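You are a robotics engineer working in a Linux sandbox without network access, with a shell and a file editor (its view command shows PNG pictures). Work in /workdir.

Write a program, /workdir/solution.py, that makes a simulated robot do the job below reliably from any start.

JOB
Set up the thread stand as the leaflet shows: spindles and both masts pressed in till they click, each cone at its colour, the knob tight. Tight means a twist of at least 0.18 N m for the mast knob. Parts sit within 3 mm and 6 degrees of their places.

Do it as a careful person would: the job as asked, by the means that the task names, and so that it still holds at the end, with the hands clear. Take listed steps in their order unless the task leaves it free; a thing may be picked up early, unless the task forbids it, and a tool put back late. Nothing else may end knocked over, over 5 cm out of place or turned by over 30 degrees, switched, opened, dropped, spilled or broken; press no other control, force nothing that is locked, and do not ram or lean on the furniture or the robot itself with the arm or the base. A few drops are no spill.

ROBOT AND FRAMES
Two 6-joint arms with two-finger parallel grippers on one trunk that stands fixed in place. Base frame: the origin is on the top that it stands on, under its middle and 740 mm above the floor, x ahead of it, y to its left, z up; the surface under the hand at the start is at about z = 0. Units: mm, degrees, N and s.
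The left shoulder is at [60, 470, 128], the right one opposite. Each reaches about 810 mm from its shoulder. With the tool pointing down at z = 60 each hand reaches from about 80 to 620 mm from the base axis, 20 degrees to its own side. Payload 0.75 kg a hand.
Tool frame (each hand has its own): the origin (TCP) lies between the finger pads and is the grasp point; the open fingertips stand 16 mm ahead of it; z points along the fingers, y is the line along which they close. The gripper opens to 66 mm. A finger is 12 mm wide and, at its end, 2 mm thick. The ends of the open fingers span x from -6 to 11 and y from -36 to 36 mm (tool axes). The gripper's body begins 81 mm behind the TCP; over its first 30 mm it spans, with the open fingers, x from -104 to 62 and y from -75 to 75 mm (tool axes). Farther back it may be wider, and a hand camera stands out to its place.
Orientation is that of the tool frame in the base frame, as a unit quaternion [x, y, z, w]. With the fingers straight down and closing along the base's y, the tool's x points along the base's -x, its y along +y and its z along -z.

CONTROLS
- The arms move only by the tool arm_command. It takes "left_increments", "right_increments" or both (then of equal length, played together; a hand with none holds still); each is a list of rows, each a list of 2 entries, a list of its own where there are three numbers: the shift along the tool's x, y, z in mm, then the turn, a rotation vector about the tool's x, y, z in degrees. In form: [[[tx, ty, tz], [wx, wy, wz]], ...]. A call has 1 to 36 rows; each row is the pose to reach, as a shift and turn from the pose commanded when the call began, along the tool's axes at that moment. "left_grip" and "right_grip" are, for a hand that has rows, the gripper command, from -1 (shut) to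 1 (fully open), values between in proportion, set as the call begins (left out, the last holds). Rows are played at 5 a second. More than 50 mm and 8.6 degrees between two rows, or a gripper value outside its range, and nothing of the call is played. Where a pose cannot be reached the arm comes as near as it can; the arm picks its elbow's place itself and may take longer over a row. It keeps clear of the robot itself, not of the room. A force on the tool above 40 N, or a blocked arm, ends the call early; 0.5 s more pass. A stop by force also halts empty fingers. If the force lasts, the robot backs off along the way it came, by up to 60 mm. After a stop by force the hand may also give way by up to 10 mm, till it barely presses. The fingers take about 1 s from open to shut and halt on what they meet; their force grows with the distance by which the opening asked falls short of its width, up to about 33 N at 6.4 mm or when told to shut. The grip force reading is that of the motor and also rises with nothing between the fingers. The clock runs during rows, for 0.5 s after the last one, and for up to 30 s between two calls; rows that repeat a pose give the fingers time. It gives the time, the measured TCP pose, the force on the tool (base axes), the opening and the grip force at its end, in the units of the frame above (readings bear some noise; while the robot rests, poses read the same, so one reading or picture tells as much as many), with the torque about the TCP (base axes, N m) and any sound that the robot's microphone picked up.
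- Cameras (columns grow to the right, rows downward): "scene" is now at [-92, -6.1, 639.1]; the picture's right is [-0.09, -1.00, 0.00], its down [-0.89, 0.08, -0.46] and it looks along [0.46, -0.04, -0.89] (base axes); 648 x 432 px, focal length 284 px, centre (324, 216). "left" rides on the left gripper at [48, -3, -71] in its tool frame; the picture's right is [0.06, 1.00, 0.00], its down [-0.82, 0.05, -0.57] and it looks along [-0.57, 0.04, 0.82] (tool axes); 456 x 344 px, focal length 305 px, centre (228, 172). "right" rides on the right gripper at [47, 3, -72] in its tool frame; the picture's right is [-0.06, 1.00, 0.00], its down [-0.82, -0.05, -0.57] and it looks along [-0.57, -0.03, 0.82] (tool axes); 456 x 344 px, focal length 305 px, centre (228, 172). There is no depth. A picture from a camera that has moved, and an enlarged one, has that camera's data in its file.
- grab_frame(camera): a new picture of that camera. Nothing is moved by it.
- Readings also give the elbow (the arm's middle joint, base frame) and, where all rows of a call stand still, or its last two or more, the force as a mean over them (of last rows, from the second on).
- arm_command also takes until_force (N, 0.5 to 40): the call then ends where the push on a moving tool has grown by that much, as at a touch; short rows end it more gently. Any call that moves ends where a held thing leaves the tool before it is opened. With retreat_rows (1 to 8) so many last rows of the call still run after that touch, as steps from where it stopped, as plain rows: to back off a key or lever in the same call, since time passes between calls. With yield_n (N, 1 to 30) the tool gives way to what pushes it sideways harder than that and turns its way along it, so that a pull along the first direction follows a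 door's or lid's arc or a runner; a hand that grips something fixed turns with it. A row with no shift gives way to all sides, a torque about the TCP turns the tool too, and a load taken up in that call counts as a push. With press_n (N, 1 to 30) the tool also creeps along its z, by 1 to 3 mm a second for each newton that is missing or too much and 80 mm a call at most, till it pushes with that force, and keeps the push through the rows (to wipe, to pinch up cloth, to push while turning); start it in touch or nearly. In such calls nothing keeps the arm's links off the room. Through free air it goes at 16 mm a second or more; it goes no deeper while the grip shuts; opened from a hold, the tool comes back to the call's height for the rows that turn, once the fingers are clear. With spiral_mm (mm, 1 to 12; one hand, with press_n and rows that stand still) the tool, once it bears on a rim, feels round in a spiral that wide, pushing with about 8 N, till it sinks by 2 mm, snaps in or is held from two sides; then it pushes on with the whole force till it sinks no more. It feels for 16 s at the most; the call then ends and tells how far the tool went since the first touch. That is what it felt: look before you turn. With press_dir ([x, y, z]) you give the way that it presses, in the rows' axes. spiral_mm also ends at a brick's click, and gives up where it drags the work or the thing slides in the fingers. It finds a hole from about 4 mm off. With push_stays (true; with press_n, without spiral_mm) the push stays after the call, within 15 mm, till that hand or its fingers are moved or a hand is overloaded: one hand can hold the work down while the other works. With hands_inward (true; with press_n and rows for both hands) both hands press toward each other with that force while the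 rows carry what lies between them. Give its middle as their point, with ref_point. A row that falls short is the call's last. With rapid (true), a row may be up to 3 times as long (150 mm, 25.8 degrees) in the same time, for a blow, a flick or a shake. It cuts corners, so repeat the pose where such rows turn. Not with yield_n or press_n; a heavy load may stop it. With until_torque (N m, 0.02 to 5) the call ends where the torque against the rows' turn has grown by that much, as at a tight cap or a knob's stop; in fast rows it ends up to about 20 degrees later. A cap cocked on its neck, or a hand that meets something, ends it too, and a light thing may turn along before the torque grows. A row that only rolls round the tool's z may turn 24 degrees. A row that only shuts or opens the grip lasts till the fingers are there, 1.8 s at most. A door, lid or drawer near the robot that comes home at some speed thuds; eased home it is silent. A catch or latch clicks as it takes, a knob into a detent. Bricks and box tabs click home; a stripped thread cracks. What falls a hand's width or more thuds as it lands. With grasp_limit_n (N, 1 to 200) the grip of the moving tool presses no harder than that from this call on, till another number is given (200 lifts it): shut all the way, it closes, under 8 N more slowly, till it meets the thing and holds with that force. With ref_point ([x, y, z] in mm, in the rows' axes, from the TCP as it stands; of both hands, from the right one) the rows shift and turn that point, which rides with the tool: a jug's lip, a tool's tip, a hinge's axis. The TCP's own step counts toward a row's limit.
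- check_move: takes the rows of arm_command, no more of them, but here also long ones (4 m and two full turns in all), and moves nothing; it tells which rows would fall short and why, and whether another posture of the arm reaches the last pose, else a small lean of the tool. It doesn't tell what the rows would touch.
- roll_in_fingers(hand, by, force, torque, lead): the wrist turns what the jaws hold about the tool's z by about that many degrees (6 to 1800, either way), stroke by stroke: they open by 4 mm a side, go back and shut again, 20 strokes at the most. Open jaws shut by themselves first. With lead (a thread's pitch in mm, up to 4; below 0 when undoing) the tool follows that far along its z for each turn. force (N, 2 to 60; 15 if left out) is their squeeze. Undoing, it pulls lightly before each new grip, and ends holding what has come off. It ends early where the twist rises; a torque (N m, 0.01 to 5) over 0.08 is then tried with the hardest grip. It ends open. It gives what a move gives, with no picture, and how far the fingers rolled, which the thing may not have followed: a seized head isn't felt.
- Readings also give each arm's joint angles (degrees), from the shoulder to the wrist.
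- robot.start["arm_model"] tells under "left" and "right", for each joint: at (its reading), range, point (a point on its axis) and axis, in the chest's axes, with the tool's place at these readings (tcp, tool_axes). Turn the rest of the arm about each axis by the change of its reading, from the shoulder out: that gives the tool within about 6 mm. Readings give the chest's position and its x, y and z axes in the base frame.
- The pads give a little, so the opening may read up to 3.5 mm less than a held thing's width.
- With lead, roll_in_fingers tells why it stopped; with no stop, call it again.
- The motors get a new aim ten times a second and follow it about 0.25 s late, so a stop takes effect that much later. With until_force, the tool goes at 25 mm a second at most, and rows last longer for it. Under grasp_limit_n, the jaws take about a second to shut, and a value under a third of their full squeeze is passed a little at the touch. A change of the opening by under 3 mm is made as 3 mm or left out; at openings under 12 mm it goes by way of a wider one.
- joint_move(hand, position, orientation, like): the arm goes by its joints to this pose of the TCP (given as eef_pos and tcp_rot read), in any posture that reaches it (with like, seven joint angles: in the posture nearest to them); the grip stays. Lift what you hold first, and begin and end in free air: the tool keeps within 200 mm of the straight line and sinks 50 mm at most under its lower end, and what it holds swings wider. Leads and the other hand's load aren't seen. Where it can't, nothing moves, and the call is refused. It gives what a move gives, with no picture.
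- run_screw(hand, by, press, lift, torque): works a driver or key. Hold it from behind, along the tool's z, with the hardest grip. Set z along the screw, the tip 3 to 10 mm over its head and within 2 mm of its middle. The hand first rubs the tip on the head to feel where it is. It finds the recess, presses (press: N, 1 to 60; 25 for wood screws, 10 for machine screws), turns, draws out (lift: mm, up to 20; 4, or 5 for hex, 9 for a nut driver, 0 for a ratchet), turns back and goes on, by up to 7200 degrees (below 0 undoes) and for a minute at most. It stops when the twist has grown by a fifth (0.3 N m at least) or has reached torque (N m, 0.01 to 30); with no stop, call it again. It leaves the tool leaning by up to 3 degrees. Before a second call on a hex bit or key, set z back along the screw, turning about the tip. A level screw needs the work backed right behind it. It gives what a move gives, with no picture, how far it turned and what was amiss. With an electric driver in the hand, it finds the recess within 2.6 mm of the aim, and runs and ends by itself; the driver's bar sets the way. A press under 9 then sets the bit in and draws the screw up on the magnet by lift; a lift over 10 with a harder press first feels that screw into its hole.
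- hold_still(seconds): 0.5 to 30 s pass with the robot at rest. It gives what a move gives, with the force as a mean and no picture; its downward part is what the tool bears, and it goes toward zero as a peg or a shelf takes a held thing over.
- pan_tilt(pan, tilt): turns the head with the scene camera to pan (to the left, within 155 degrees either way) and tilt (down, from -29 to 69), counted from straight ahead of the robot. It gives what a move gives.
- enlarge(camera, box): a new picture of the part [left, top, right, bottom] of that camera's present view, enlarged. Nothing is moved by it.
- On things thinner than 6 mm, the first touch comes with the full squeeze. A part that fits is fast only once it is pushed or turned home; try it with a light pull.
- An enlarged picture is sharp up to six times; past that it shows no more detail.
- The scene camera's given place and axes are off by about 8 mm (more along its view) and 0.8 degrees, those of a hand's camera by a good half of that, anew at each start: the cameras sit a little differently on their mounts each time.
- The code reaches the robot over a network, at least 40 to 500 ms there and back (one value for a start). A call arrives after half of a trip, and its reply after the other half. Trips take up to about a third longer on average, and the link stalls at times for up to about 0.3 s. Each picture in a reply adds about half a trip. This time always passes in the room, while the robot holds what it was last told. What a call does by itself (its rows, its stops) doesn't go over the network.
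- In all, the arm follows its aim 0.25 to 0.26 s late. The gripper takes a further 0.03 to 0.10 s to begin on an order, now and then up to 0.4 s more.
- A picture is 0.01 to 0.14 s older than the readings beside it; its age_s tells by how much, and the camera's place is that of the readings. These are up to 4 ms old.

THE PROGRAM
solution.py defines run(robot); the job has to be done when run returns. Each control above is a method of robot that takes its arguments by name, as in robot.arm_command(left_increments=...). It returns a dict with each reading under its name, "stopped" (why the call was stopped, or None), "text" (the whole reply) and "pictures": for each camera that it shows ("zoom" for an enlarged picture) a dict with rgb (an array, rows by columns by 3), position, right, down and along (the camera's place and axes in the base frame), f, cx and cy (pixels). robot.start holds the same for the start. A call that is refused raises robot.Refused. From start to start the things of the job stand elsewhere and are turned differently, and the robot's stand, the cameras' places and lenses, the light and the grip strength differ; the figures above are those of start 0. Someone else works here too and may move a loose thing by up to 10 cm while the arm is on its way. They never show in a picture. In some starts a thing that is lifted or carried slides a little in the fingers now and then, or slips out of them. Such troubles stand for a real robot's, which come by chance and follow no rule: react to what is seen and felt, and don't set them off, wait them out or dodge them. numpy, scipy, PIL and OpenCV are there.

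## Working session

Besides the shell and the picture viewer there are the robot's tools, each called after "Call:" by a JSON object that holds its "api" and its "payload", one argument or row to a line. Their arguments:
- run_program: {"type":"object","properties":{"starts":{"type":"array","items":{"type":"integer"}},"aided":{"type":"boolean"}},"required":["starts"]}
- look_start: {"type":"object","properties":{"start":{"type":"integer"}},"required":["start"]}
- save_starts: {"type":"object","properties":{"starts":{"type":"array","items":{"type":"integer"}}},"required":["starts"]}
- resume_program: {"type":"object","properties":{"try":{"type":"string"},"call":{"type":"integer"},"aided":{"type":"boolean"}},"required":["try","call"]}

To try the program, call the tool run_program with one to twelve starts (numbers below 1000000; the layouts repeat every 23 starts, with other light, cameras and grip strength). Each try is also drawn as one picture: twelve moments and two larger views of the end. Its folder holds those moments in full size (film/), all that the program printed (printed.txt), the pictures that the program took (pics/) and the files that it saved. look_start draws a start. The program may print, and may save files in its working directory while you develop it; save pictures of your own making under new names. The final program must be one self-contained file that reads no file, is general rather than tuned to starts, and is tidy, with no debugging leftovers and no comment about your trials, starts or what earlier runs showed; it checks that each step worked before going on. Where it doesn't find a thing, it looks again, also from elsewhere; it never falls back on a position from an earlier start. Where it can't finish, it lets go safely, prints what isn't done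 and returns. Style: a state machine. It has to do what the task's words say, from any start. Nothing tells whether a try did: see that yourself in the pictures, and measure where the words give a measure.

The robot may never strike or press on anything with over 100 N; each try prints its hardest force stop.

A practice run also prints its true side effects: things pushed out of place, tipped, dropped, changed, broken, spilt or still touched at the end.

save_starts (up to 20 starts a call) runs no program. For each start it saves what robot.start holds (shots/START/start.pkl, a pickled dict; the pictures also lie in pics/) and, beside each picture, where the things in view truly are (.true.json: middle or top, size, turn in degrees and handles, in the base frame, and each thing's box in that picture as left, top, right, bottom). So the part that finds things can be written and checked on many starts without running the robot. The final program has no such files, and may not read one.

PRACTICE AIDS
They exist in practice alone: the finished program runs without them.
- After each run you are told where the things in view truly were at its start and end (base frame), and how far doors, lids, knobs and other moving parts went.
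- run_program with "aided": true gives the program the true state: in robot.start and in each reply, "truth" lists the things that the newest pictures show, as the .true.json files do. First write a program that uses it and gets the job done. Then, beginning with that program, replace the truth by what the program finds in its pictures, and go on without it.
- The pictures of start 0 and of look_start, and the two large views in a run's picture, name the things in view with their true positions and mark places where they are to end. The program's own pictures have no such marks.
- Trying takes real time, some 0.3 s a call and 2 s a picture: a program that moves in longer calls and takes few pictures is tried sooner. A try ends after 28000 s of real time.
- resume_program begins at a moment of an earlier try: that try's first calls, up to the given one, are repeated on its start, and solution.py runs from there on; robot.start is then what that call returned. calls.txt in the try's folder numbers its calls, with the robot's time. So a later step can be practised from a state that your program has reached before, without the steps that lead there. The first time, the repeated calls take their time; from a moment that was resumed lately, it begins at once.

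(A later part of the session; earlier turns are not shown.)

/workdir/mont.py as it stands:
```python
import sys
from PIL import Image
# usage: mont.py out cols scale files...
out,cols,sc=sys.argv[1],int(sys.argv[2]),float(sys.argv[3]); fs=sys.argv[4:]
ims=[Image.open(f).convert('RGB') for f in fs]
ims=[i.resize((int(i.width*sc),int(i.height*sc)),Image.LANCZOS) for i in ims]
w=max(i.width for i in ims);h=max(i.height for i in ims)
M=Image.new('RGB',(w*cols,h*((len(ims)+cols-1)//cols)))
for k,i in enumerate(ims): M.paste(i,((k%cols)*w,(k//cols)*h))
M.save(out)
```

```bash
cd /workdir && awk '/== #4(5|6|7|8|9)[0-9] (pick|place|press|tighten)/{p=1} p' runs/056_start173/log.txt | cut -c1-170 | head -190
```

```text
== #458 pick t=903
pick mast extension [ 270.95 -314.34    0.  ] lean 0 to 0.0 [249.33 -88.6  151.5 ] lean 0 right tilt 10 10 cost 0.2
   #460 extension q=0.88 n=47 d [-1.  -0.3 -0.1  0.  -0.1 -0.3] at [ 271.2 -315.4   -0.1]
      glide [ 0.49 -0.67  0.48] [-0.2  0.   0. ] z 86.0 [0.0, 1.0, 1.5]
   #462 extension q=0.71 n=50 d [ 1.   0.5 -0.7  0.1 -0.2 -0.9] at [ 270.8 -314.5   -0.8]
      glide [-0.25  0.8   0.78] [0.1 0.  0. ] z 80.4 [0.4, -0.5, 1.8]
      glide [-0.64 -0.48  0.15] [ 0.   0.  -0.2] z 76.5 [-0.1, -1.1, 2.0]
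      opening 0 15.0 33.1
      held [ 0.36 -1.15  0.64 -0.15 -0.05  0.15]
      glide [-0.1  -0.47  0.05] [-0.2 -0.2 -0.3] z 95.8 [0.9, 0.1, -2.5]
== #466 place t=917
   #468 held_extension q=0.72 n=41 d [ 1.   0.5  0.2  0.4 -0.7 -0. ] at [248.9 -87.9 184.8]
      glide [-0.53 -0.06 -2.19] [-0.2  0.   0. ] z 255.5 [0.4, -1.3, 0.1]
      glide [ 0.1  -0.63  0.98] [-0.3 -0.  -0.3] z 249.5 [2.2, 3.4, 1.8]
      glide [ 0.13 -0.51  1.93] [ 0.5 -0.3  0.1] z 243.4 [3.1, 4.0, 2.6]
      glide [ 0.05  0.2  11.91] [ 2.  -0.9 -0. ] z 233.0 [0.7, -0.9, 18.8]
      glide [ 0.73 -0.36  3.65] [ 1.  -0.5 -0. ] z 240.9 [-0.4, -2.6, 0.8]
      glide [ 1.24  0.33 -2.95] [-0.6  0.1 -0. ] z 233.0 [2.3, -0.5, 2.3]
      glide [ 0.86 -1.13  2.35] [ 0.2 -0.1 -0.1] z 227.5 [4.0, 4.4, 4.4]
      glide [ 0.69 -1.09  2.21] [ 0.2 -0.2 -0.1] z 227.5 [0.3, -1.3, 3.7]
      glide [ 0.7  -0.97  2.17] [ 0.2 -0.2 -0.1] z 227.5 [1.9, -1.7, 7.7]
      opening 35.3 35.0 0.0
      glide [-2.15  0.27 -1.78] [-0.2  0.4  0.1] z 297.4 [-1.5, -3.2, -2.8]
   #481 placed_extension q=0.63 n=52 d [-0.2 -2.2 -0.2  0.1 -0.2 -0. ] at [251.4 -89.5 151.3]
== #481 choose t=942
== #481 press t=942
press mast extension right
      glide [ 1.08 -0.04  0.03] [-0.1  0.3  0.1] z 291.5 [2.4, 5.6, 3.6]
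      glide [1.32 0.42 1.09] [-0.   0.3  0.1] z 286.5 [2.4, 5.9, 2.0]
      press 12 [-0.23  0.7  -4.27] F [1.0, 2.6, 0.9]
      press 18 [-0.5   0.15 -6.65] F [-0.4, 0.1, -0.8]
      press 23 [ -1.02   2.17 -21.5 ] F [-1.2, 1.3, 5.5]
      glide [1.82 0.52 0.56] [-0.1  0.2 -0.2] z 299.5 [-0.1, 0.4, -1.9]
SETBACK press the mast extension did not click
== #489 recover t=956
      opening 30 30.0 0.1
== #491 survey t=960
   seen guide bar black [(0.89, [159.0, -39.0])]
   seen cone orange []
   seen cone teal []
   seen cone purple []
   seen cone yellow []
   seen cone holder black []
   seen knob red [(0.87, [341.0, -506.0])]
   seen mast extension black []
   seen spindle None []
   seen lower mast None []
== #498 choose t=964
== #498 inspect t=964
   #500 placed_extension q=0.72 n=62 d [-0.1  2.1  0.2 -0.4  0.1  0. ] at [251.4 -89.1 151.7]
== #500 choose t=972
== #500 press t=972
press mast extension right
      glide [ 0.52 -0.93 -0.09] [0.2 0.2 0. ] z 291.5 [2.4, 5.8, 3.7]
      glide [ 0.58 -0.76  0.64] [-0.   0.2  0.1] z 286.5 [2.3, 4.1, 4.0]
      press 12 [ 0.06 -0.   -3.41] F [2.1, 3.9, 3.6]
      press 18 [-0.22 -0.57 -4.02] F [1.1, 2.1, 10.3]
      press 23 [-0.27 -1.26 -4.04] F [0.6, 2.9, 17.9]
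      press 27 [-0.91 -1.09 -4.59] F [1.1, 2.6, 26.6]
      press 31 [-1.08 -0.8  -4.62] F [0.2, 1.7, 27.3]
      #509 arm_command ['heard: snap']
      press 34 [-0.39 -0.57 -5.36] F [-2.1, -0.4, 22.1]
      glide [ 0.57 -1.28 -0.81] [-0.1  0.  -0.2] z 299.5 [-1.7, -4.7, -3.5]
== #511 choose t=994
== #511 pick t=994
pick guide bar [158.67 -39.26   0.  ] lean 0 to 0.0 [249.33 -88.6  241.5 ] lean 0 right tilt 0 0 cost 3.2
   #513 bar q=0.82 n=104 d [ 1.1  0.3  2.1 -0.  -0.1  0. ] at [158.6 -38.1   2.1]
      glide [-0.72 -1.11  0.32] [-0.3  0.2  0.1] z 29.6 [0.6, 1.0, 1.7]
   #515 bar q=0.82 n=75 d [-2.9  0.3  2.2  0.   0.   0.1] at [157.7 -40.9   4.4]
      glide [-0.11 -1.17  0.55] [ 0.3 -0.1 -0.3] z 26.9 [1.6, 5.4, -0.4]
      glide [0.65 0.41 0.12] [ 0.2 -0.2 -0. ] z 22.9 [-0.6, -3.4, 0.1]
      opening 0 23.2 32.7
      held [-2.11  0.45  0.15  0.    0.36  0.02]
      glide [ 0.45  0.42 -1.4 ] [ 0.1  0.1 -0.1] z 42.8 [0.4, 0.0, -3.0]
== #519 place t=1011
   #521 held_bar q=0.83 n=68 d [ 0.4  0.7  0.3 -0.   1.3  0.1] at [249.2 -87.7 280.4]
      glide [ 0.12  0.47 -0.28] [-0.3  0.2  0.1] z 293.6 [2.0, 5.4, 1.5]
      glide [-0.01 -0.26 -0.05] [-0.3  0.2  0. ] z 287.6 [1.7, 5.0, 2.0]
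      glide [ 0.74 -0.28 -0.11] [-0.3  0.2 -0.1] z 280.6 [3.6, 3.7, 2.6]
      glide [ 1.28 -3.47  8.99] [ 0.8 -0.5 -0.2] z 264.6 [4.3, 3.1, 9.3]
      glide [ 1.34 -2.54  0.28] [-0.3 -0.  -0.4] z 269.6 [0.0, -6.2, -4.0]
      glide [ 1.59 -2.49 -0.94] [-0.6  0.1 -0.4] z 264.6 [0.0, -3.3, 3.3]
      glide [ 1.61 -2.66  4.27] [ 0.1 -0.2 -0.4] z 259.1 [1.3, -4.6, 4.2]
      glide [ 1.46 -2.49  3.95] [ 0.1 -0.3 -0.3] z 259.1 [1.0, -8.4, 14.2]
      opening 43.2 43.2 0.0
      glide [0.44 1.68 0.28] [ 0.4 -0.1 -0.2] z 288.2 [-2.6, -5.2, -3.5]
   #533 placed_bar q=0.97 n=114 d [-1.6 -2.6  1.6  0.   0.2 -0.3] at [251.4 -90.9 243.1]
== #533 choose t=1033
== #533 pick t=1033
pick knob [ 340.9  -505.92    0.  ] lean 0 to 0.0 [249.33 -88.6  261.  ] lean 0 right tilt 10 10 cost 0.7
   #535 knob q=0.79 n=51 d [-1.6  2.2 -2.1 -0.   0.   0. ] at [ 338.8 -504.2   -2.1]
      glide [-2.66  2.37 -3.48] [0.2 0.5 0.3] z 28.0 [-0.6, 0.5, 2.3]
   #537 knob q=0.92 n=58 d [ 0.6  0.2 -1.2 -0.   0.1  0. ] at [ 339.4 -503.9   -3.3]
      glide [ 1.25 -0.56  0.88] [-0.  -0.4 -0.7] z 22.4 [-2.5, 0.9, 0.6]
      glide [ 0.11 -0.19 -1.12] [0.1 0.2 0.3] z 18.4 [-0.2, -0.3, 0.2]
      opening 0 28.7 32.4
      held [ 0.09 -0.3   0.94 -0.08 -0.23 -0.37]
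      glide [ 0.58 -0.97  1.39] [-0.2  0.1 -0.1] z 37.0 [-0.3, 0.4, -3.3]
== #541 place t=1050
   #543 held_knob q=0.88 n=45 d [ 0.2  0.5  0.3 -0.1  0.6  0. ] at [245.3 -87.9 281.9]
      glide [-3.11  0.04  0.89] [-0.2 -0.2  0.2] z 295.6 [2.5, 5.0, 2.5]
      glide [-2.83  0.56  1.79] [-0.2 -0.2  0.3] z 289.6 [1.7, 4.3, 2.3]
      glide [-0.65 -0.51 -0.13] [ 0.2 -0.2 -0. ] z 289.6 [2.4, 3.9, 2.8]
      glide [-0.72 -0.9   6.16] [ 1.1 -0.2 -0. ] z 280.6 [2.5, 4.4, 7.0]
      glide [-0.52 -0.35  3.97] [ 0.8 -0.1  0.1] z 282.7 [-2.2, -2.8, 2.0]
      glide [-0.15  0.48  5.79] [ 0.8 -0.3  0.1] z 280.6 [-1.2, -0.8, 18.8]
      glide [-0.06 -0.58  4.06] [ 0.4 -0.2  0.2] z 282.4 [-2.3, -4.1, 7.8]
      glide [-0.21  0.64  3.94] [ 1.  -0.2  0.1] z 282.4 [1.2, 6.9, 10.5]
      glide [ 0.91 -0.55  3.87] [ 1.  -0.5  0.1] z 282.4 [-0.5, -2.6, 8.2]
      glide [-1.13  0.25  3.85] [ 0.7 -0.3  0.2] z 282.2 [-3.4, -1.3, 10.2]
      glide [ 2.03 -0.21 -5.83] [-0.7  0.4  0. ] z 300.6 [-2.3, -4.8, -3.5]
   #555 held_knob q=0.87 n=41 d [-0.   0.1  0.4 -0.2  0.8  0. ] at [251.4 -88.6 275.1]
      glide [ 0.29 -0.02 -5.58] [-0.8  0.4 -0.1] z 295.1 [2.5, 4.5, 2.7]
      glide [ 0.01 -0.02 -2.72] [-0.3  0.2 -0.2] z 289.1 [2.8, 4.3, 4.2]
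      glide [-0.75 -1.35  6.09] [ 1.  -0.5 -0. ] z 280.1 [3.5, 4.7, 10.8]
      glide [-0.26 -0.32  4.02] [ 0.7 -0.3  0.4] z 282.2 [-2.8, -3.6, 8.3]
      glide [-0.12 -1.1   4.04] [ 0.5 -0.3  0.1] z 282.2 [-0.8, -1.5, 11.0]
      glide [-0.13  0.79  3.94] [ 0.7 -0.4  0. ] z 282.3 [1.3, 4.7, 19.2]
      glide [ 0.57 -0.38  3.96] [ 0.7 -0.6  0. ] z 282.2 [-0.4, -1.1, 14.2]
      glide [-1.43  0.26  4.04] [ 0.5 -0.3 -0.1] z 282.2 [-2.3, -3.4, 6.9]
      glide [ 0.69  0.52 -5.97] [-0.7  0.4  0. ] z 300.1 [-2.1, -4.0, -3.5]
   #565 held_knob q=0.89 n=45 d [-0.1 -0.3  0.2 -0.1  0.4  0. ] at [250.2 -88.1 274.7]
      glide [ 1.26  1.41 -5.56] [-0.7  0.2 -0.1] z 294.9 [2.0, 4.9, 3.0]
      glide [ 0.93  0.93 -2.55] [-0.3 -0.1 -0. ] z 288.9 [1.6, 4.4, 5.3]
      glide [0.36 0.13 6.43] [ 1.2 -0.8  0.4] z 279.9 [2.7, 7.1, 10.9]
      glide [0.54 0.09 3.87] [ 0.8 -0.4  0. ] z 282.4 [-1.4, -2.3, 8.3]
      glide [ 0.49 -0.16  4.23] [ 0.4 -0.5  0.1] z 282.2 [-2.2, -4.4, 7.2]
      glide [0.23 0.75 3.82] [ 0.9 -0.6 -0.1] z 282.5 [2.9, 6.1, 8.9]
      glide [ 1.15 -0.63  3.88] [ 0.8 -0.4 -0.2] z 282.3 [0.6, 0.0, 12.0]
      glide [-0.73  0.53  3.91] [ 0.5 -0.  -0.2] z 282.2 [-2.7, -4.1, 8.6]
      glide [ 1.79  0.91 -5.8 ] [-0.8  0.3  0.2] z 299.9 [-2.4, -3.6, -3.6]
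   #575 held_knob q=0.89 n=45 d [-0.2 -0.   0.1 -0.1 -0.   0. ] at [251.6 -87.5 274.8]
      glide [ 2.25  0.05 -5.55] [-0.8  0.4 -0.1] z 294.9 [2.6, 4.6, 1.9]
      glide [ 1.32 -0.15 -2.77] [-0.5  0.2 -0.1] z 288.9 [2.8, 4.0, 3.2]
      glide [ 0.83 -0.73  6.34] [ 0.8 -0.5 -0.2] z 279.9 [3.6, 4.5, 10.6]
      glide [ 0.41 -0.52  3.89] [ 0.8 -0.5  0.3] z 282.2 [-0.2, 1.1, 17.8]
      glide [ 0.82 -1.19  4.13] [ 0.4 -0.3 -0.2] z 282.1 [-1.9, -4.6, 7.3]
      glide [ 0.01 -1.07  4.11] [ 0.6 -0.6  0.2] z 282.3 [4.0, 6.4, 8.5]
      glide [ 1.22 -1.19  3.75] [ 0.5 -0.5  0.3] z 282.4 [-0.5, -4.1, 7.3]
      glide [-0.93 -1.02  3.94] [ 0.4 -0.2  0.1] z 282.1 [-2.7, -3.5, 6.6]
      glide [ 1.7   0.44 -6.76] [-0.7  0.3  0. ] z 299.9 [-2.3, -3.8, -3.2]
   #585 held_knob q=0.89 n=42 d [-0.   0.1  0.1 -0.1  0.2  0. ] at [251.2 -89.3 273.8]
      glide [ 0.48 -1.39 -0.24] [-0.  -0.  -0.3] z 294.8 [2.1, 2.9, 1.4]
      glide [-0.64  0.6   1.75] [ 0.1 -0.1  0.2] z 288.8 [1.9, 3.7, 2.5]
      glide [-0.73  0.07 -1.11] [-0.  -0.   0.2] z 288.8 [2.5, 4.1, 2.6]
      glide [-0.29 -0.47  6.38] [ 0.8 -0.4  0.2] z 279.8 [1.4, 3.1, 6.0]
      glide [-0.64 -0.18  3.96] [ 0.6 -0.3 -0.1] z 282.2 [-1.7, -3.1, 2.3]
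      glide [-0.37  0.39  6.36] [ 0.9 -0.4  0.2] z 279.8 [-1.1, -1.9, 15.7]
      glide [-0.32 -0.79  4.14] [ 0.5 -0.2  0.2] z 282.2 [-1.8, -3.6, 3.9]
      glide [-0.34  0.56  6.48] [ 0.9 -0.4 -0. ] z 279.8 [1.1, 2.2, 17.8]
      glide [-0.76  1.07  3.77] [ 0.7 -0.2 -0. ] z 282.3 [1.9, 1.6, 9.9]
      glide [ 0.22 -0.19  4.05] [ 0.5 -0.3  0.2] z 282.1 [0.5, -0.5, 10.5]
      glide [-1.7  -0.1   4.02] [ 0.5 -0.3  0.4] z 282.1 [-2.9, -2.1, 11.3]
      glide [ 2.55  0.33 -5.57] [-0.8  0.4  0. ] z 299.8 [-3.2, -3.5, -3.0]
SETBACK place the knob does not go into its place
== #597 recover t=1126
      glide [ 0.94  1.14 -3.63] [-0.7  0.4  0.1] z 299.8 [-1.5, -4.2, -3.5]
== #599 survey t=1129
   seen guide bar black []
   seen cone orange []
   seen cone teal []
   seen cone purple []
   seen cone yellow []
   seen cone holder black []
   seen knob red []
   seen mast extension black []
   seen spindle None []
   seen lower mast None []
== #606 choose t=1134
== #606 replan t=1134
== #606 place t=1134
   #608 held_knob q=0.89 n=42 d [-0.3  0.1 -0.1  0.1  0.3 -0. ] at [252.5 -88.3 279.4]
      glide [ 3.71  0.11 -0.61] [ 0.   0.2 -0.4] z 294.9 [1.7, 4.4, 1.8]
      glide [ 1.09  0.21 -0.71] [-0.   0.2 -0.2] z 288.9 [2.0, 4.4, 2.6]
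      glide [-0.63  0.75 -0.35] [-0.  -0.1  0.1] z 288.9 [1.9, 3.9, 2.8]
      glide [-1.45 -0.87  6.59] [ 0.9 -0.5  0.2] z 279.9 [1.3, 5.9, 6.5]
      glide [-1.03 -0.78  3.92] [ 0.7 -0.4 -0. ] z 282.5 [-1.9, -3.2, 1.5]
      glide [-0.89 -0.42  6.37] [ 0.8 -0.4  0. ] z 279.9 [-1.5, -0.1, 18.0]
      glide [-1.44 -0.9   3.82] [-0.1 -0.2  0.1] z 282.3 [-2.7, -3.3, 5.4]
      glide [-0.1  -0.97  6.29] [ 0.6 -0.4 -0.1] z 279.9 [1.4, 4.8, 7.5]
      glide [ 0.71 -0.33  3.95] [ 0.6 -0.5  0. ] z 282.2 [-0.2, -0.1, 9.4]
      glide [ 0.43 -1.09  4.1 ] [ 0.2 -0.2 -0.1] z 282.1 [-1.4, -3.5, 6.1]
      glide [-0.91 -0.66  4.19] [ 0.5 -0.2 -0. ] z 282.2 [1.4, 5.8, 7.5]
      glide [-0.35 -0.56 -3.16] [-0.7  0.4 -0.2] z 299.9 [-1.6, -3.4, -3.4]
   #621 held_knob q=0.91 n=42 d [-0.3  0.2  0.1  0.1  0.1 -0. ] at [248.3 -91.  277.4]
      glide [0.08 0.57 0.69] [-0.2  0.2 -0. ] z 294.8 [-2.1, -3.7, -3.1]
      glide [-0.61 -0.64  1.29] [0.3 0.1 0.2] z 288.8 [2.6, 3.6, 2.3]
      glide [ 0.17  1.29 -0.8 ] [ 0.1 -0.   0.1] z 288.8 [-2.1, -3.7, -2.9]
      glide [0.68 1.28 0.33] [-0.2 -0.4  0.1] z 288.8 [-0.7, 0.3, -1.1]
      glide [ 0.3   0.97 -0.08] [ 0.2  0.  -0.1] z 288.8 [2.1, 4.3, 2.1]
```

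```bash
cd /workdir && grep -l "pop" runs/*/log.txt; grep -h -B6 "pop" runs/0[0-4]*/log.txt runs/05[0-5]*/log.txt | cut -c1-160 | head -60; cat dm.py; python3 dm.py 056_start173 3 1 468_held 521_held 543_held 481 533 555
```

```text
runs/045_start134/log.txt
runs/056_start165/log.txt
      glide [ 0.12 -0.05  4.08] [ 0.7 -0.1  0.4] z 168.2 [-0.7, -0.6, 7.8]
      glide [0.12 0.5  3.77] [ 0.   0.2 -0.3] z 168.3 [-3.0, -6.0, 3.5]
      #442 arm_command ['heard: snap']
      glide [-0.88 -0.73  9.54] [ 0.8 -0.1 -0.1] z 160.5 [-1.5, -3.3, 22.1]
      glide [-1.16  0.31  4.02] [ 0.4  0.1 -0. ] z 166.0 [-4.4, -4.1, 3.8]
      glide [-0.87 -0.82  9.49] [ 0.7 -0.1 -0. ] z 160.5 [-3.1, -4.9, 21.3]
      #445 arm_command ['heard: pop']
"""dm.py run cols scale numbers/prefixes... -> view/m.png"""
import sys,glob,subprocess
run=sorted(glob.glob('runs/'+sys.argv[1]+'*'))[-1] if '_' not in sys.argv[1] else 'runs/'+sys.argv[1]
fs=[]
for a in sys.argv[4:]:
    n,_,t=a.partition('_'); fs+=sorted(glob.glob(f'{run}/dbg/{int(n):04d}_{t}*.jpg'))
subprocess.run(['python3','mont.py','view/m.png',sys.argv[2],sys.argv[3]]+fs)
```

```bash
cd /workdir && sed -n 1,215p src/f_world.py
```

```text
# ---------------------------------------------------------------- what is where

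CELL = 3.0
GRID = np.stack(np.meshgrid(np.arange(-60, 780, CELL), np.arange(-630, 690, CELL), indexing="ij"), -1)


def level(z):
    """The grid of cells over the table, at height z."""
    return np.dstack([GRID, np.full(GRID.shape[:2], float(z))])


def cells(points):
    index = np.clip(np.round((points[..., :2] - GRID[0, 0]) / CELL), 0, np.array(GRID.shape[:2]) - 1).astype(int)
    return index[..., 0], index[..., 1]


def outside(solid, points):
    """How far points lie outside a solid, seen from above."""
    x, y, half_x, half_y, radius = solid[:5]
    return norm(np.maximum(np.abs(points[..., :2] - (x, y)) - (half_x, half_y), 0)) - radius


@dataclass(eq=False)
class Thing:
    kind: Kind
    pose: np.ndarray
    colour: str = None
    slot: tuple = None      # its place in the rack
    seat: float = None      # where along the base it has been fitted
    home: bool = False      # whether it has been pressed home or tightened there
    presses: int = 0        # how often it has stood the hardest push there
    suspect: bool = False   # whether it needs a close look before it is taken

    def __str__(self):
        return f"{self.colour} cone" if self.kind is CONE else self.kind.name

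    def middle(self):
        return apply(self.pose, UP * self.kind.height / 2)

    def is_astray(self):
        """Whether a loose part rests otherwise than such parts are laid out."""
        return self.slot is None and (self.kind.patch is None or not is_upright(self.pose) or self.pose[2, 3] > 6)

    def same(self, other):
        return self is other or (other is not None and self.slot is not None and self.slot == other.slot)

    def share(self, view, colour):
        """How much of the thing's body has this colour in a view; NaN if it is out of view."""
        x, y, half_x, half_y, radius, bottom, top = self.kind.patch
        inner = skin((x, y, 0.6 * half_x, 0.6 * half_y, 0.6 * radius, bottom, top), 6.0)
        seen, hit = view.shows(colour, apply(self.pose, inner))
        return hit.sum() / seen.sum() if seen.mean() > 0.3 else np.nan

    def is_gone(self, view):
        return self.kind.patch is not None and self.share(view, "table") > 0.6

    def hide_in(self, view):
        for solid in self.kind.solids:
            points = apply(self.pose, skin(solid))
            view.hide(points, points[:, 2].max() - 2)


# The robot's own fixed parts: what its arms and the camera's pole stand on, and that pole.
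MOUNTS = Thing(Kind("mounts", None, (rod(55, 0, 15), rod(42, 0, 60, x=-5), *[
    solid for x, y, _ in SHOULDER.values()
    for solid in (rod(108, 0, 22, x, y), rod(72, 0, 85, x, y), rod(55, 0, 170, x, y))])), np.eye(4))
POLE = Thing(Kind("pole", None, (rod(42, 60, 700, x=-5),)), np.eye(4))


def candidates(view, kind, colour, count, taken):
    """The likeliest poses of a thing of this colour standing on the table, with their scores."""
    heights = np.linspace(*kind.patch[-2:], 3)
    body = np.mean([view.shows(colour, level(z))[1] for z in heights], 0).astype("f4")
    table = np.max([view.shows("table", level(z))[1] for z in (0, *heights[1:])], 0).astype("f4")
    body[taken] = 0
    half = int((norm(np.array(kind.patch[2:4])) + kind.patch[4] + 25) / CELL)
    around = np.dstack(np.mgrid[-half:half + 1, -half:half + 1]) * CELL
    yaws = [0.0] if kind.patch[4] else np.arange(0, 180, 4) * DEG
    scores = []
    for yaw in yaws:
        away = outside(kind.patch, around @ rot_z(yaw)[:2, :2])
        within, halo = (away <= 0).astype("f4"), ((away > 8) & (away < 20)).astype("f4")
        share = [cv2.filter2D(image, -1, kernel / kernel.sum(), borderType=cv2.BORDER_CONSTANT)
                 for image, kernel in ((body, within), (table, halo))]
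        scores.append(share[0] * share[1])
    score, yaw, found = np.max(scores, 0), np.take(yaws, np.argmax(scores, 0)), []
    for _ in range(count):
        best = np.unravel_index(score.argmax(), score.shape)
        found.append((flat(*GRID[best], yaw[best]), score[best]))
        score[footprint(found[-1][0], [kind.patch], 25)] = 0
    return found


def footprint(T, solids, margin):
    """The cells that these solids cover at pose T."""
    return distance_to(np.any([hull_of(np.c_[cells(apply(T, skin(solid)))]) for solid in solids], 0)) <= margin


def hull_of(indices):
    return cv2.fillConvexPoly(np.zeros(GRID.shape[:2], "u1"), cv2.convexHull(indices[:, ::-1].astype("i4")), 1) > 0


def distance_to(mask):
    return cv2.distanceTransform((mask == 0).astype("u1"), cv2.DIST_L2, 5) * CELL


def fit_standing(view, kind, guess, shift=6.0, slack=0.0):
    """Fits a thing that stands on the table; slack allows for an uncalibrated camera."""
    yaws = (0, 22, 45, 67) if kind is EXTENSION else (0,)
    loose = spread(shift, 12 * slack, DEG * slack, 0.2 if kind is EXTENSION else 0.05 * bool(kind.sides))
    return max((Fit([view], kind.shape, guess @ flat(0, 0, yaw * DEG), loose) for yaw in yaws),
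               key=lambda fit: fit.quality)


def fit_resting(views, kind, shape, guess, slack=1.0):
    """Fits a part that stands or lies at about guess, with less quality where much of it is hidden."""
    if is_upright(guess):
        loose = spread(4, slack, 0.3 * slack ** 2 * DEG, 0.2 * bool(kind.sides), kind.height / 2)
    elif kind is BAR:
        loose = spread((4, slack), 4, (0, 2 * DEG))
    else:
        loose = spread((slack, 4), 4, (5 * DEG, slack * DEG), 0, kind.height / 2)
    fit = Fit(views, shape, guess, loose, reaches=(4 + 2 * slack, 6, 4, 3, 2, 2)[slack == 1:])
    whole = Outline(apply(inv(fit.pose), views[0].pose[:3, 3]), fit.pose[2, :3])
    shape(whole)
    shown = max(len(outline_in(view, shape, fit.pose)[0]) for view in views)
    fit.quality *= min(1, shown / (0.75 * len(np.vstack(whole.rows))))
    return fit


def rummage(view, rests, centre, span):
    """For each of these rests, its likeliest place within span of a point: (score, pose, shape), the best first."""
    trials = [(score, T, shape) for rest, shape in rests
              for T, score in search(view, shape, pose(centre) @ rest, (span, span, 0, 0, 0, 0), pose(centre))]
    return sorted(trials, key=lambda trial: -trial[0])


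def fits_about(view, kind, centre, span):
    """Fits of a part that stands or lies within span of a point, from its likeliest poses there."""
    trials = rummage(view, kind.rests, centre, span)
    best = trials[:3] + [trial for trial in trials[3:] if trial[2] == kind.shape][:1]
    return [fit_resting([view], kind, shape, T) for score, T, shape in best if score > 0.12]


def either_way(kind, T):
    """A fallen part's pose, and the same with its ends changed over."""
    return [T, T @ pose(UP * kind.height, rot_y(np.pi) @ rot_z(np.pi))][:1 + (T[2, 2] < 0.8 and kind.height > 80)]


def fit_in_hole(views, kind, mouth, depth):
    """Fits a rod that stands in a hole, right down in it or cocked in its mouth."""
    down = [search(view, kind.shape, mouth @ pose(-UP * depth), (10, 10, 0, 0, 0, 0))[0][0] for view in views]
    cocked = [mouth @ T @ pose(R=rot_y(18 * DEG)) @ inv(T) @ pose(-UP * 4) for T in turned_round(36)]
    fits = [fit_resting(views, kind, kind.shape, T, 5) for T in down + cocked]
    for fit in fits:
        fit.quality *= gap(fit.pose, mouth) < 14 and -depth - 4 < fit.pose[2, 3] - mouth[2, 3] < 3
    return max(fits, key=lambda fit: fit.quality)


def identify(views, kind, point, holes):
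    """The best fit of a part that rests about a point: on the table, in a hole, or anyhow on top of something."""
    fits = [fit_resting(views, kind, fit.shape, T) for view in views
            for fit in fits_about(view, kind, np.r_[point[:2], 0], 30) for T in either_way(kind, fit.pose)]
    fits += [fit_in_hole(views, kind, *hole) for hole in holes if gap(hole[0], pose(point)) < 35]
    if len(views) > 1 and max((fit.quality for fit in fits), default=0) < 0.75:
        trials = []
        for first, second in zip(views, views[1:] + views[:1]):
            for score, T, shape in rummage(first, kind.tumbles, np.r_[point[:2], 10], 30)[:40]:
                middle = apply(T, UP * kind.height / 2)
                sight = pose(middle, np.linalg.svd((middle - first.pose[:3, 3])[None])[2].T)
                T, more = search(second, shape, T, (28, 2, 2, 0, 0, 0), sight)[0]
                trials.append((score + more, T, shape))
        for _, guess, shape in sorted(trials, key=lambda trial: -trial[0])[:8]:
            for T in either_way(kind, guess):
                fit = fit_resting(views, kind, shape, T, 5)
                fit.quality -= 0.08
                fits += [fit] if -3 < apply(fit.pose, kind.sections)[..., 2].min() < 30 else []
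    return max(fits, key=lambda fit: fit.quality, default=None)


def has_hole(view, T):
    """Whether the middle of the knob's face at T is much darker than the rest of it."""
    rim = KNOB.sections[0] / KNOB.profile[0][0]
    light = view.sample(view.project(apply(T, np.multiply.outer((0, 1, 2, 3, 4, 8), rim))), 1.0).mean(-1)
    return np.median(light[-1]) - np.percentile(light[:-1], 5) > 0.45


def levelled(kind, T):
    """A standing part's pose without the slight lean of a fit."""
    return shifted(flat(0, 0, yaw_of(T), -kind.grip), apply(T, UP * kind.grip)) if is_upright(T) else T


def is_upright(T):
    return lean_of(T) < 6 * DEG


def tags_shown(view, base):
    """How much of the four colour tags shows where they belong on a base at this pose."""
    spots = np.array([(x, TAG_Y + y, PLATE_TOP) for x in range(-15, 16, 5) for y in range(-12, 13, 3)])
    return sum(view.shows(colour, apply(base, spots + (seat, 0, 0)))[1].mean() for colour, seat in SEATS.items())


class World:
    """The things on the table as last seen, the parts fitted so far, and where there is room."""

    WANTED = [(BAR, "black", 1), *[(CONE, colour, 1) for colour in SEATS],
              (HOLDER, "black", 4), (KNOB, "red", 1), (EXTENSION, "black", 1), (SPINDLE, None, 4), (MAST, None, 1)]

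    def __init__(self):
        self.base = self.rack = self.carried = None
        self.loose, self.fitted, self.slots = [], [], None
        self.bare = self.wall_distance = None
        self.shunned = []   # tool poses at which something went wrong
```

View /workdir/view/m.png

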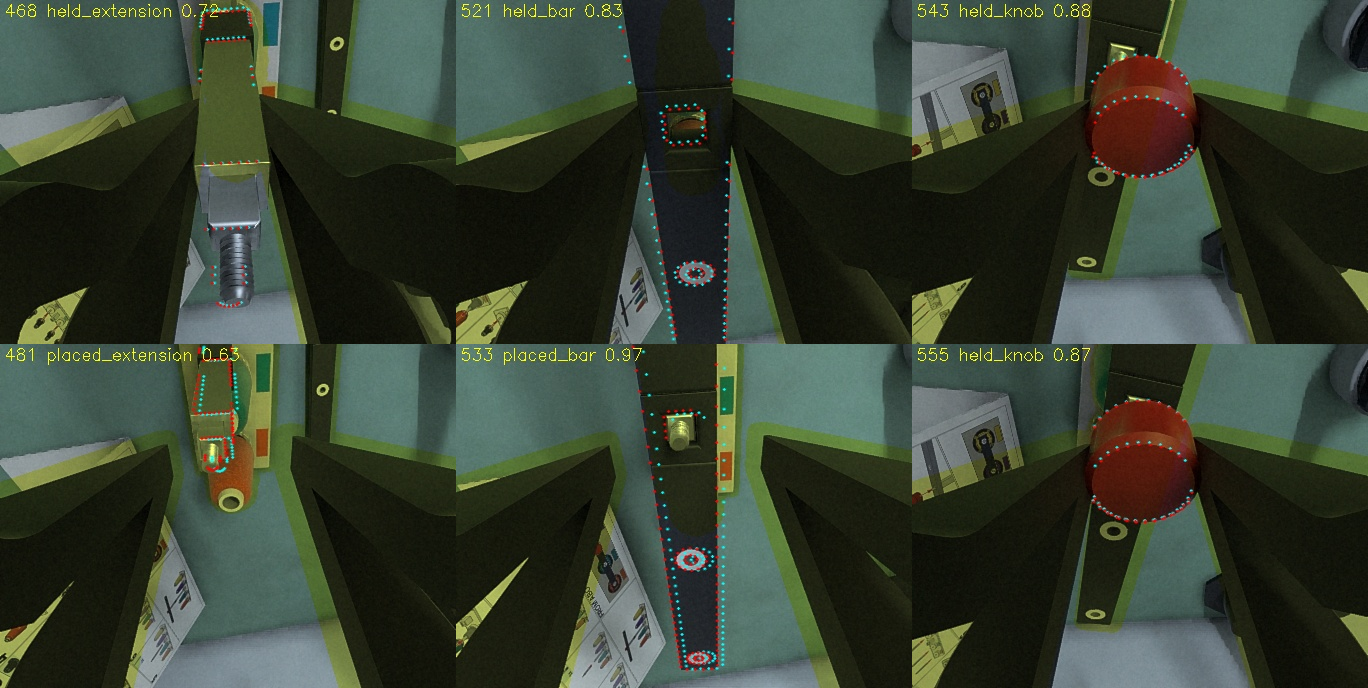

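```bash
cd /workdir && sed -n 215,401p src/f_world.py; grep -n "def seated" -A22 src/g_plan.py; grep -n "def plan_press" -A28 src/g_plan.py
```

```text
        self.shunned = []   # tool poses at which something went wrong

    def racked(self):
        return [Thing(kind, self.rack.pose @ pose((x, 0, z)), slot=(kind, x, z)) for kind, x, z in self.slots]

    def things(self):
        return [self.base, self.rack, *self.racked(), *self.loose, *self.fitted]

    def obstacles(self, without=None):
        return Obstacles([t for t in self.things() if not t.same(without)], self.wall_distance, self.shunned)

    def take(self, thing):
        self.forget(thing)
        self.bare |= footprint(thing.pose, thing.kind.solids, 10) & (thing.slot is None)
        self.carried = thing
        for other in self.loose:
            other.suspect |= not is_upright(other.pose)

    def put(self, thing):
        self.carried = None
        if thing.slot:
            self.slots.append(thing.slot)
        else:
            (self.loose if thing.seat is None else self.fitted).append(thing)

    def move_base(self, T):
        for thing in self.fitted:
            thing.pose = T @ inv(self.base.pose) @ thing.pose
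        self.base.pose = T

    def survey(self, view):
        """Finds everything in a picture of the whole table."""
        self.find_base(view)
        self.find_rack(view)
        self.bare = view.shows("table", level(0))[1]
        if self.wall_distance is None:
            self.find_walls(view)
        self.find_loose(view)

    def find_base(self, view):
        if self.base:
            for thing in self.fitted:
                thing.hide_in(view)
            fit = Fit([view], base_shape, self.base.pose, spread(5, yaw=0.03))
            view.cover[:] = -np.inf
            if fit.quality > 0.6:
                if norm(fit.pose - self.base.pose)[:2].max() > 3:
                    self.move_base(fit.pose)
                return
        guess, score = candidates(view, BASE, "white", 1, self.taken([]))[0]
        guess = max(guess, guess @ flat(0, 2 * BASE.patch[1], np.pi), key=lambda T: tags_shown(view, T))
        fit = fit_standing(view, BASE, guess, slack=not self.base)
        log("base", score, fit.quality, fit.pose[:3, 3], tags_shown(view, guess), tags_shown(view, guess @ flat(0, -7, np.pi)))  #DEV
        if score < 0.3 or fit.quality < 0.4:
            raise Setback("the base was not found")
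        self.base = self.base or Thing(BASE, np.eye(4), "white")
        self.move_base(flat(*view.on_plane(view.project(apply(fit.pose, UP * 20)), 20)[:2], yaw_of(fit.pose)))

    def find_rack(self, view):
        guess, score = candidates(view, RACK, "wood", 1, self.taken([self.base]))[0]
        if score < 0.4:
            if self.rack is None:
                raise Setback("the rack was not found")
            return
        ways = [fit_standing(view, RACK, guess).pose @ flat(0, 0, yaw) for yaw in (0, np.pi)]
        if self.rack is None:
            self.slots = list(RACK_SLOTS)
            _, x, z = RACK_SLOTS[-1]
            merits = [search(view, mast_shape, T @ pose((x, 0, z)), (8, 8, 0, 0, 0, 0), step=1.5)[0][1] for T in ways]
            log("rack ways", merits)  #DEV
        else:
            merits = [T[:3, 0] @ self.rack.pose[:3, 0] for T in ways]
        self.rack = Thing(RACK, ways[np.argmax(merits)], "wood")

    def find_walls(self, view):
        """What is pale and large beyond the parts is the leaflet.

        A wall runs along the table's left edge, and things stand on the far half of the table to its right.
        """
        pale = view.shows("white", level(0))[1] & (GRID[..., 0] > 380) & (GRID[..., 1] > -250)
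        pale &= ~footprint(self.base.pose, BASE.solids, 35)
        pale = distance_to(distance_to(~pale) > 18) <= 18
        pale = distance_to(distance_to(pale) > 70) > 70
        across = np.nonzero(self.bare[(GRID[:, 0, 0] > 100) & (GRID[:, 0, 0] < 600)].sum(0) > 15)[0]
        pale[:, across.max():] = True
        pale[GRID[:, 0, 0] > 515, :max(across.min() - 10, 1)] = True
        self.wall_distance = distance_to(np.maximum.accumulate(pale, 0))

    def missing(self):
        """The parts whose whereabouts are not known."""
        known = [(t.kind, t.colour) for t in (*self.racked(), *self.loose, *self.fitted, self.carried) if t]
        missing = [Thing(kind, None, colour) for kind, colour, count in self.WANTED
                   if known.count((kind, colour)) < count]
        return sorted(missing, key=lambda thing: ORDER.index(thing.kind))

    def forget(self, thing):
        self.slots = [slot for slot in self.slots if slot != thing.slot]
        self.loose = [t for t in self.loose if t is not thing]

    def holes(self, kind):
        """The empty holes that such a part fits into: their mouths and depths."""
        holes = [(self.rack.pose @ pose((x, 0, RACK.height)), RACK.height - z) for owner, x, z in RACK_SLOTS
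                 if owner is kind and (owner, x, z) not in self.slots]
        return holes + [(self.base.pose @ pose((x, 0, SEAT_TOP)), SEAT_TOP - kind.seat) for x in SEATS.values()
                        if kind is SPINDLE and all(t.seat != x for t in self.fitted)]

    def hide_in(self, view, but=None):
        """Covers the walls and the known things in a view."""
        for thing in [MOUNTS] + self.things():
            if thing is not but:
                thing.hide_in(view)
        behind = view.on_plane(np.dstack(np.indices(view.cover.shape)[::-1]), 0)
        view.cover[self.wall_distance[cells(behind)] < 3] = np.inf

    def hunt(self, view, thing, earlier=None):
        """The likeliest poses of a missing part in a view, the best first."""
        self.hide_in(view, but=self.base)
        kind, news, fits = thing.kind, view.news(earlier), []
        self.base.hide_in(view)
        top = hull_of(np.argwhere(distance_to(~self.bare) > 10)) & (self.wall_distance > 10)
        for z, area in ((0, top), (SEAT_TOP, footprint(self.base.pose, BASE.solids[:1], 0))):
            seen, coloured = view.shows(thing.colour or "table", level(z + 8))
            likely = (seen if kind in CLICK_IN else coloured) & area & view.at(news, view.project(level(z + 8)))
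            for i, j in itertools.product(*[range(0, n, 20) for n in area.shape]):
                if likely[i:i + 20, j:j + 20].sum() > 6:
                    fits += fits_about(view, kind, np.r_[GRID[i, j] + 10 * CELL, z], 33)
        fits += [fit_in_hole([view], kind, *hole) for hole in self.holes(kind)]
        fits = [fit for fit in fits if fit.quality > 0.33 and top[cells(apply(fit.pose, UP * kind.height / 2))]]
        for fit in fits:
            fit.quality *= view.at(news, outline_in(view, fit.shape, fit.pose)[1]).mean()
        chosen = []
        for fit in sorted(fits, key=lambda fit: -fit.quality):
            found = Thing(kind, fit.pose, thing.colour)
            if (fit.quality > 0.3 and (not thing.colour or found.share(view, thing.colour) > 0.4)
                    and all(norm(found.middle() - t.middle()) > 35 for t in chosen)):
                chosen.append(found)
                log("   hunt", found, "%.2f" % fit.quality, found.middle().round(), "lean %.0f" % (lean_of(fit.pose) / DEG))  #DEV
        return chosen

    def taken(self, things):
        return np.any([footprint(t.pose, t.kind.solids, 5) for t in (MOUNTS, *things)], 0)

    def find_loose(self, view):
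        """Brings the loose parts up to date; one that is not seen stays unless its place is bare."""
        found = [t for t in self.loose if t.is_astray() and not t.is_gone(view)]
        taken = self.taken([self.base, self.rack, *found])
        for kind, colour, count in self.WANTED:
            count -= sum(t.kind is kind and t.colour == colour for t in (*self.fitted, *found, self.carried) if t)
            seen = []
            for guess, score in candidates(view, kind, colour, count + 1, taken) if count and colour else ():
                fit = fit_standing(view, kind, guess)
                if score > (0.62 if colour == "black" else 0.3) and fit.quality > 0.45:
                    seen.append((score * fit.quality, Thing(kind, fit.pose, colour)))
            log("   seen", kind.name, colour, [(round(float(s), 2), t.pose[:2, 3].round().tolist()) for s, t in seen])  #DEV
            seen = [thing for _, thing in sorted(seen, key=lambda s: -s[0])]
            seen += [Thing(kind, t.pose, colour) for t in self.loose
                     if t.kind is kind and t.colour == colour and t not in found and not t.is_gone(view)
                     and all(gap(t.pose, other.pose) > 35 for other in seen)]
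            found += seen[:count]
            taken |= self.taken(seen[:count])
        self.loose = found


class Obstacles:
    """Tells how far points are from the robot's fixed parts, the walls and some things."""

    LEAN = 0.4      # the leaflet leans back, which leaves more room higher up

    def __init__(self, things, wall_distance, shunned=()):
        self.wall_distance, self.shunned = wall_distance, shunned
        solids = [(t.pose @ pose((x, y, (bottom + top) / 2)), (half_x, half_y, (top - bottom) / 2), radius)
                  for t in (MOUNTS, POLE, *things)
                  for x, y, half_x, half_y, radius, bottom, top in t.kind.solids]
        self.frames, self.half, self.radius = (np.array(column, "f4") for column in zip(*solids))
        self.extent = (np.abs(self.frames[:, :3, :3]) @ self.half[..., None])[..., 0] + self.radius[:, None]

    def dislike(self, T):
        return sum(2.0 for S in self.shunned if gap(S, T) < 60 and effort(pose(R=S[:3, :3]), pose(R=T[:3, :3])) < 100)

    def clearance(self, points, enough=50.0):
        low, high = points.min(0), points.max(0)
        near = (np.abs(self.frames[:, :3, 3] - (low + high) / 2) < self.extent + (high - low) / 2 + enough).all(1)
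        frames, half = self.frames[near], self.half[near, None]
        d = np.maximum(np.abs((points.astype("f4") - frames[:, None, :3, 3]) @ frames[:, :3, :3]) - half, 0)
        side = np.hypot(d[..., 0], d[..., 1]) - self.radius[near, None]
        solids = np.where(d[..., 2] > 0, np.hypot(np.maximum(side, 0), d[..., 2]), side).min(initial=enough)
        return min(solids, self.wall_distance[cells(points - points[:, 2:] * (self.LEAN, 0, 0))].min() - 3)
264:def seated(kind, base, seat):
265-    return base @ pose((seat, 0, kind.seat))
266-
267-
268-def obstacles_when(world, thing, base):
269-    """The obstacles there will be when it is this part's turn, with the base at this pose."""
270-    turn_of = ORDER.index(thing.kind)
271-    fitted = [Thing(kind, seated(kind, base, seat)) for kind in ORDER[:turn_of] for seat in seats_for(kind)]
272-    fitted += [Thing(t.kind, seated(t.kind, base, t.seat)) for t in world.fitted if t.kind is thing.kind]
273-    waiting = [t for t in world.racked() + world.loose if ORDER.index(t.kind) >= turn_of and not t.same(thing)]
274-    return fitted + [Thing(BASE, base), world.rack], waiting
275-
276-
277-def can_be_fitted(world, thing, at, base):
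278-    """Whether one hand will be able to take a part from at straight to its place."""
279-    stand, waiting = obstacles_when(world, thing, base)
280-    seat = max(free_seats(world, thing), key=lambda x: norm(apply(base, (x, 0, 0)) - SHOULDER["right"]))
281-    obstacles = Obstacles(stand + waiting, world.wall_distance)
282-    carry = plan_carry(Thing(thing.kind, at), seated(thing.kind, base, seat), seat, obstacles)
283-    return carry is not None and carry.cost < 5
284-
285-
286-def spots_for(world, thing, keep_out):
207:def plan_press(point, obstacles, preferred):
208-    """The best hand and tool pose to press straight down on a point with the fingertips."""
209-    options = []
210-    for hand, tilt, heading in itertools.product(HANDS, TILTS[:3], HEADINGS):
211-        T = tool_down((0, 0, 0), heading, tilt)
212-        T = shifted(T, point - apply(T, TIPS))
213-        above = shifted(T, UP * 14)
214-        if joint_margin(inverse(hand, above)) > 2 * DEG and joint_margin(inverse(hand, T)) > 2 * DEG:
215-            out = T[:2, 3] - SHOULDER[hand][:2]
216-            askew = abs(wrap(heading - np.arctan2(out[1], out[0])))
217-            cost = strain(hand, above) + (tilt / (20 * DEG)) ** 2 + 0.2 * askew + (hand != preferred)
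218-            cost += obstacles.dislike(T)
219-            options.append((cost, hand, T))
220-    for _, hand, T in sorted(options, key=lambda option: option[0]):
221-        if clearance(hand, T, 20, obstacles) > 7:
222-            return hand, T
223-    raise Setback("no hand can press there")
224-
225-
226-def plan_inspection(thing, obstacles):
227-    """Hands and tool poses from which to look at a part, the best first and no two alike."""
228-    options, chosen = [], []
229-    for hand, tilt, heading in itertools.product(HANDS, TILTS[:7], HEADINGS[::2]):
230-        T = backed(thing.pose @ holding(thing.kind, heading, tilt), stand_off(thing.kind))
231-        if joint_margin(inverse(hand, T)) > 2 * DEG:
232-            options.append((strain(hand, T) + (tilt / (20 * DEG)) ** 2, hand, T))
233-    for _, hand, T in sorted(options, key=lambda option: option[0]):
234-        if len(chosen) < 2 and all(effort(T, S) > 200 for _, S in chosen) and clearance(hand, T, 66, obstacles) > 12:
235-            chosen.append((hand, T))
```

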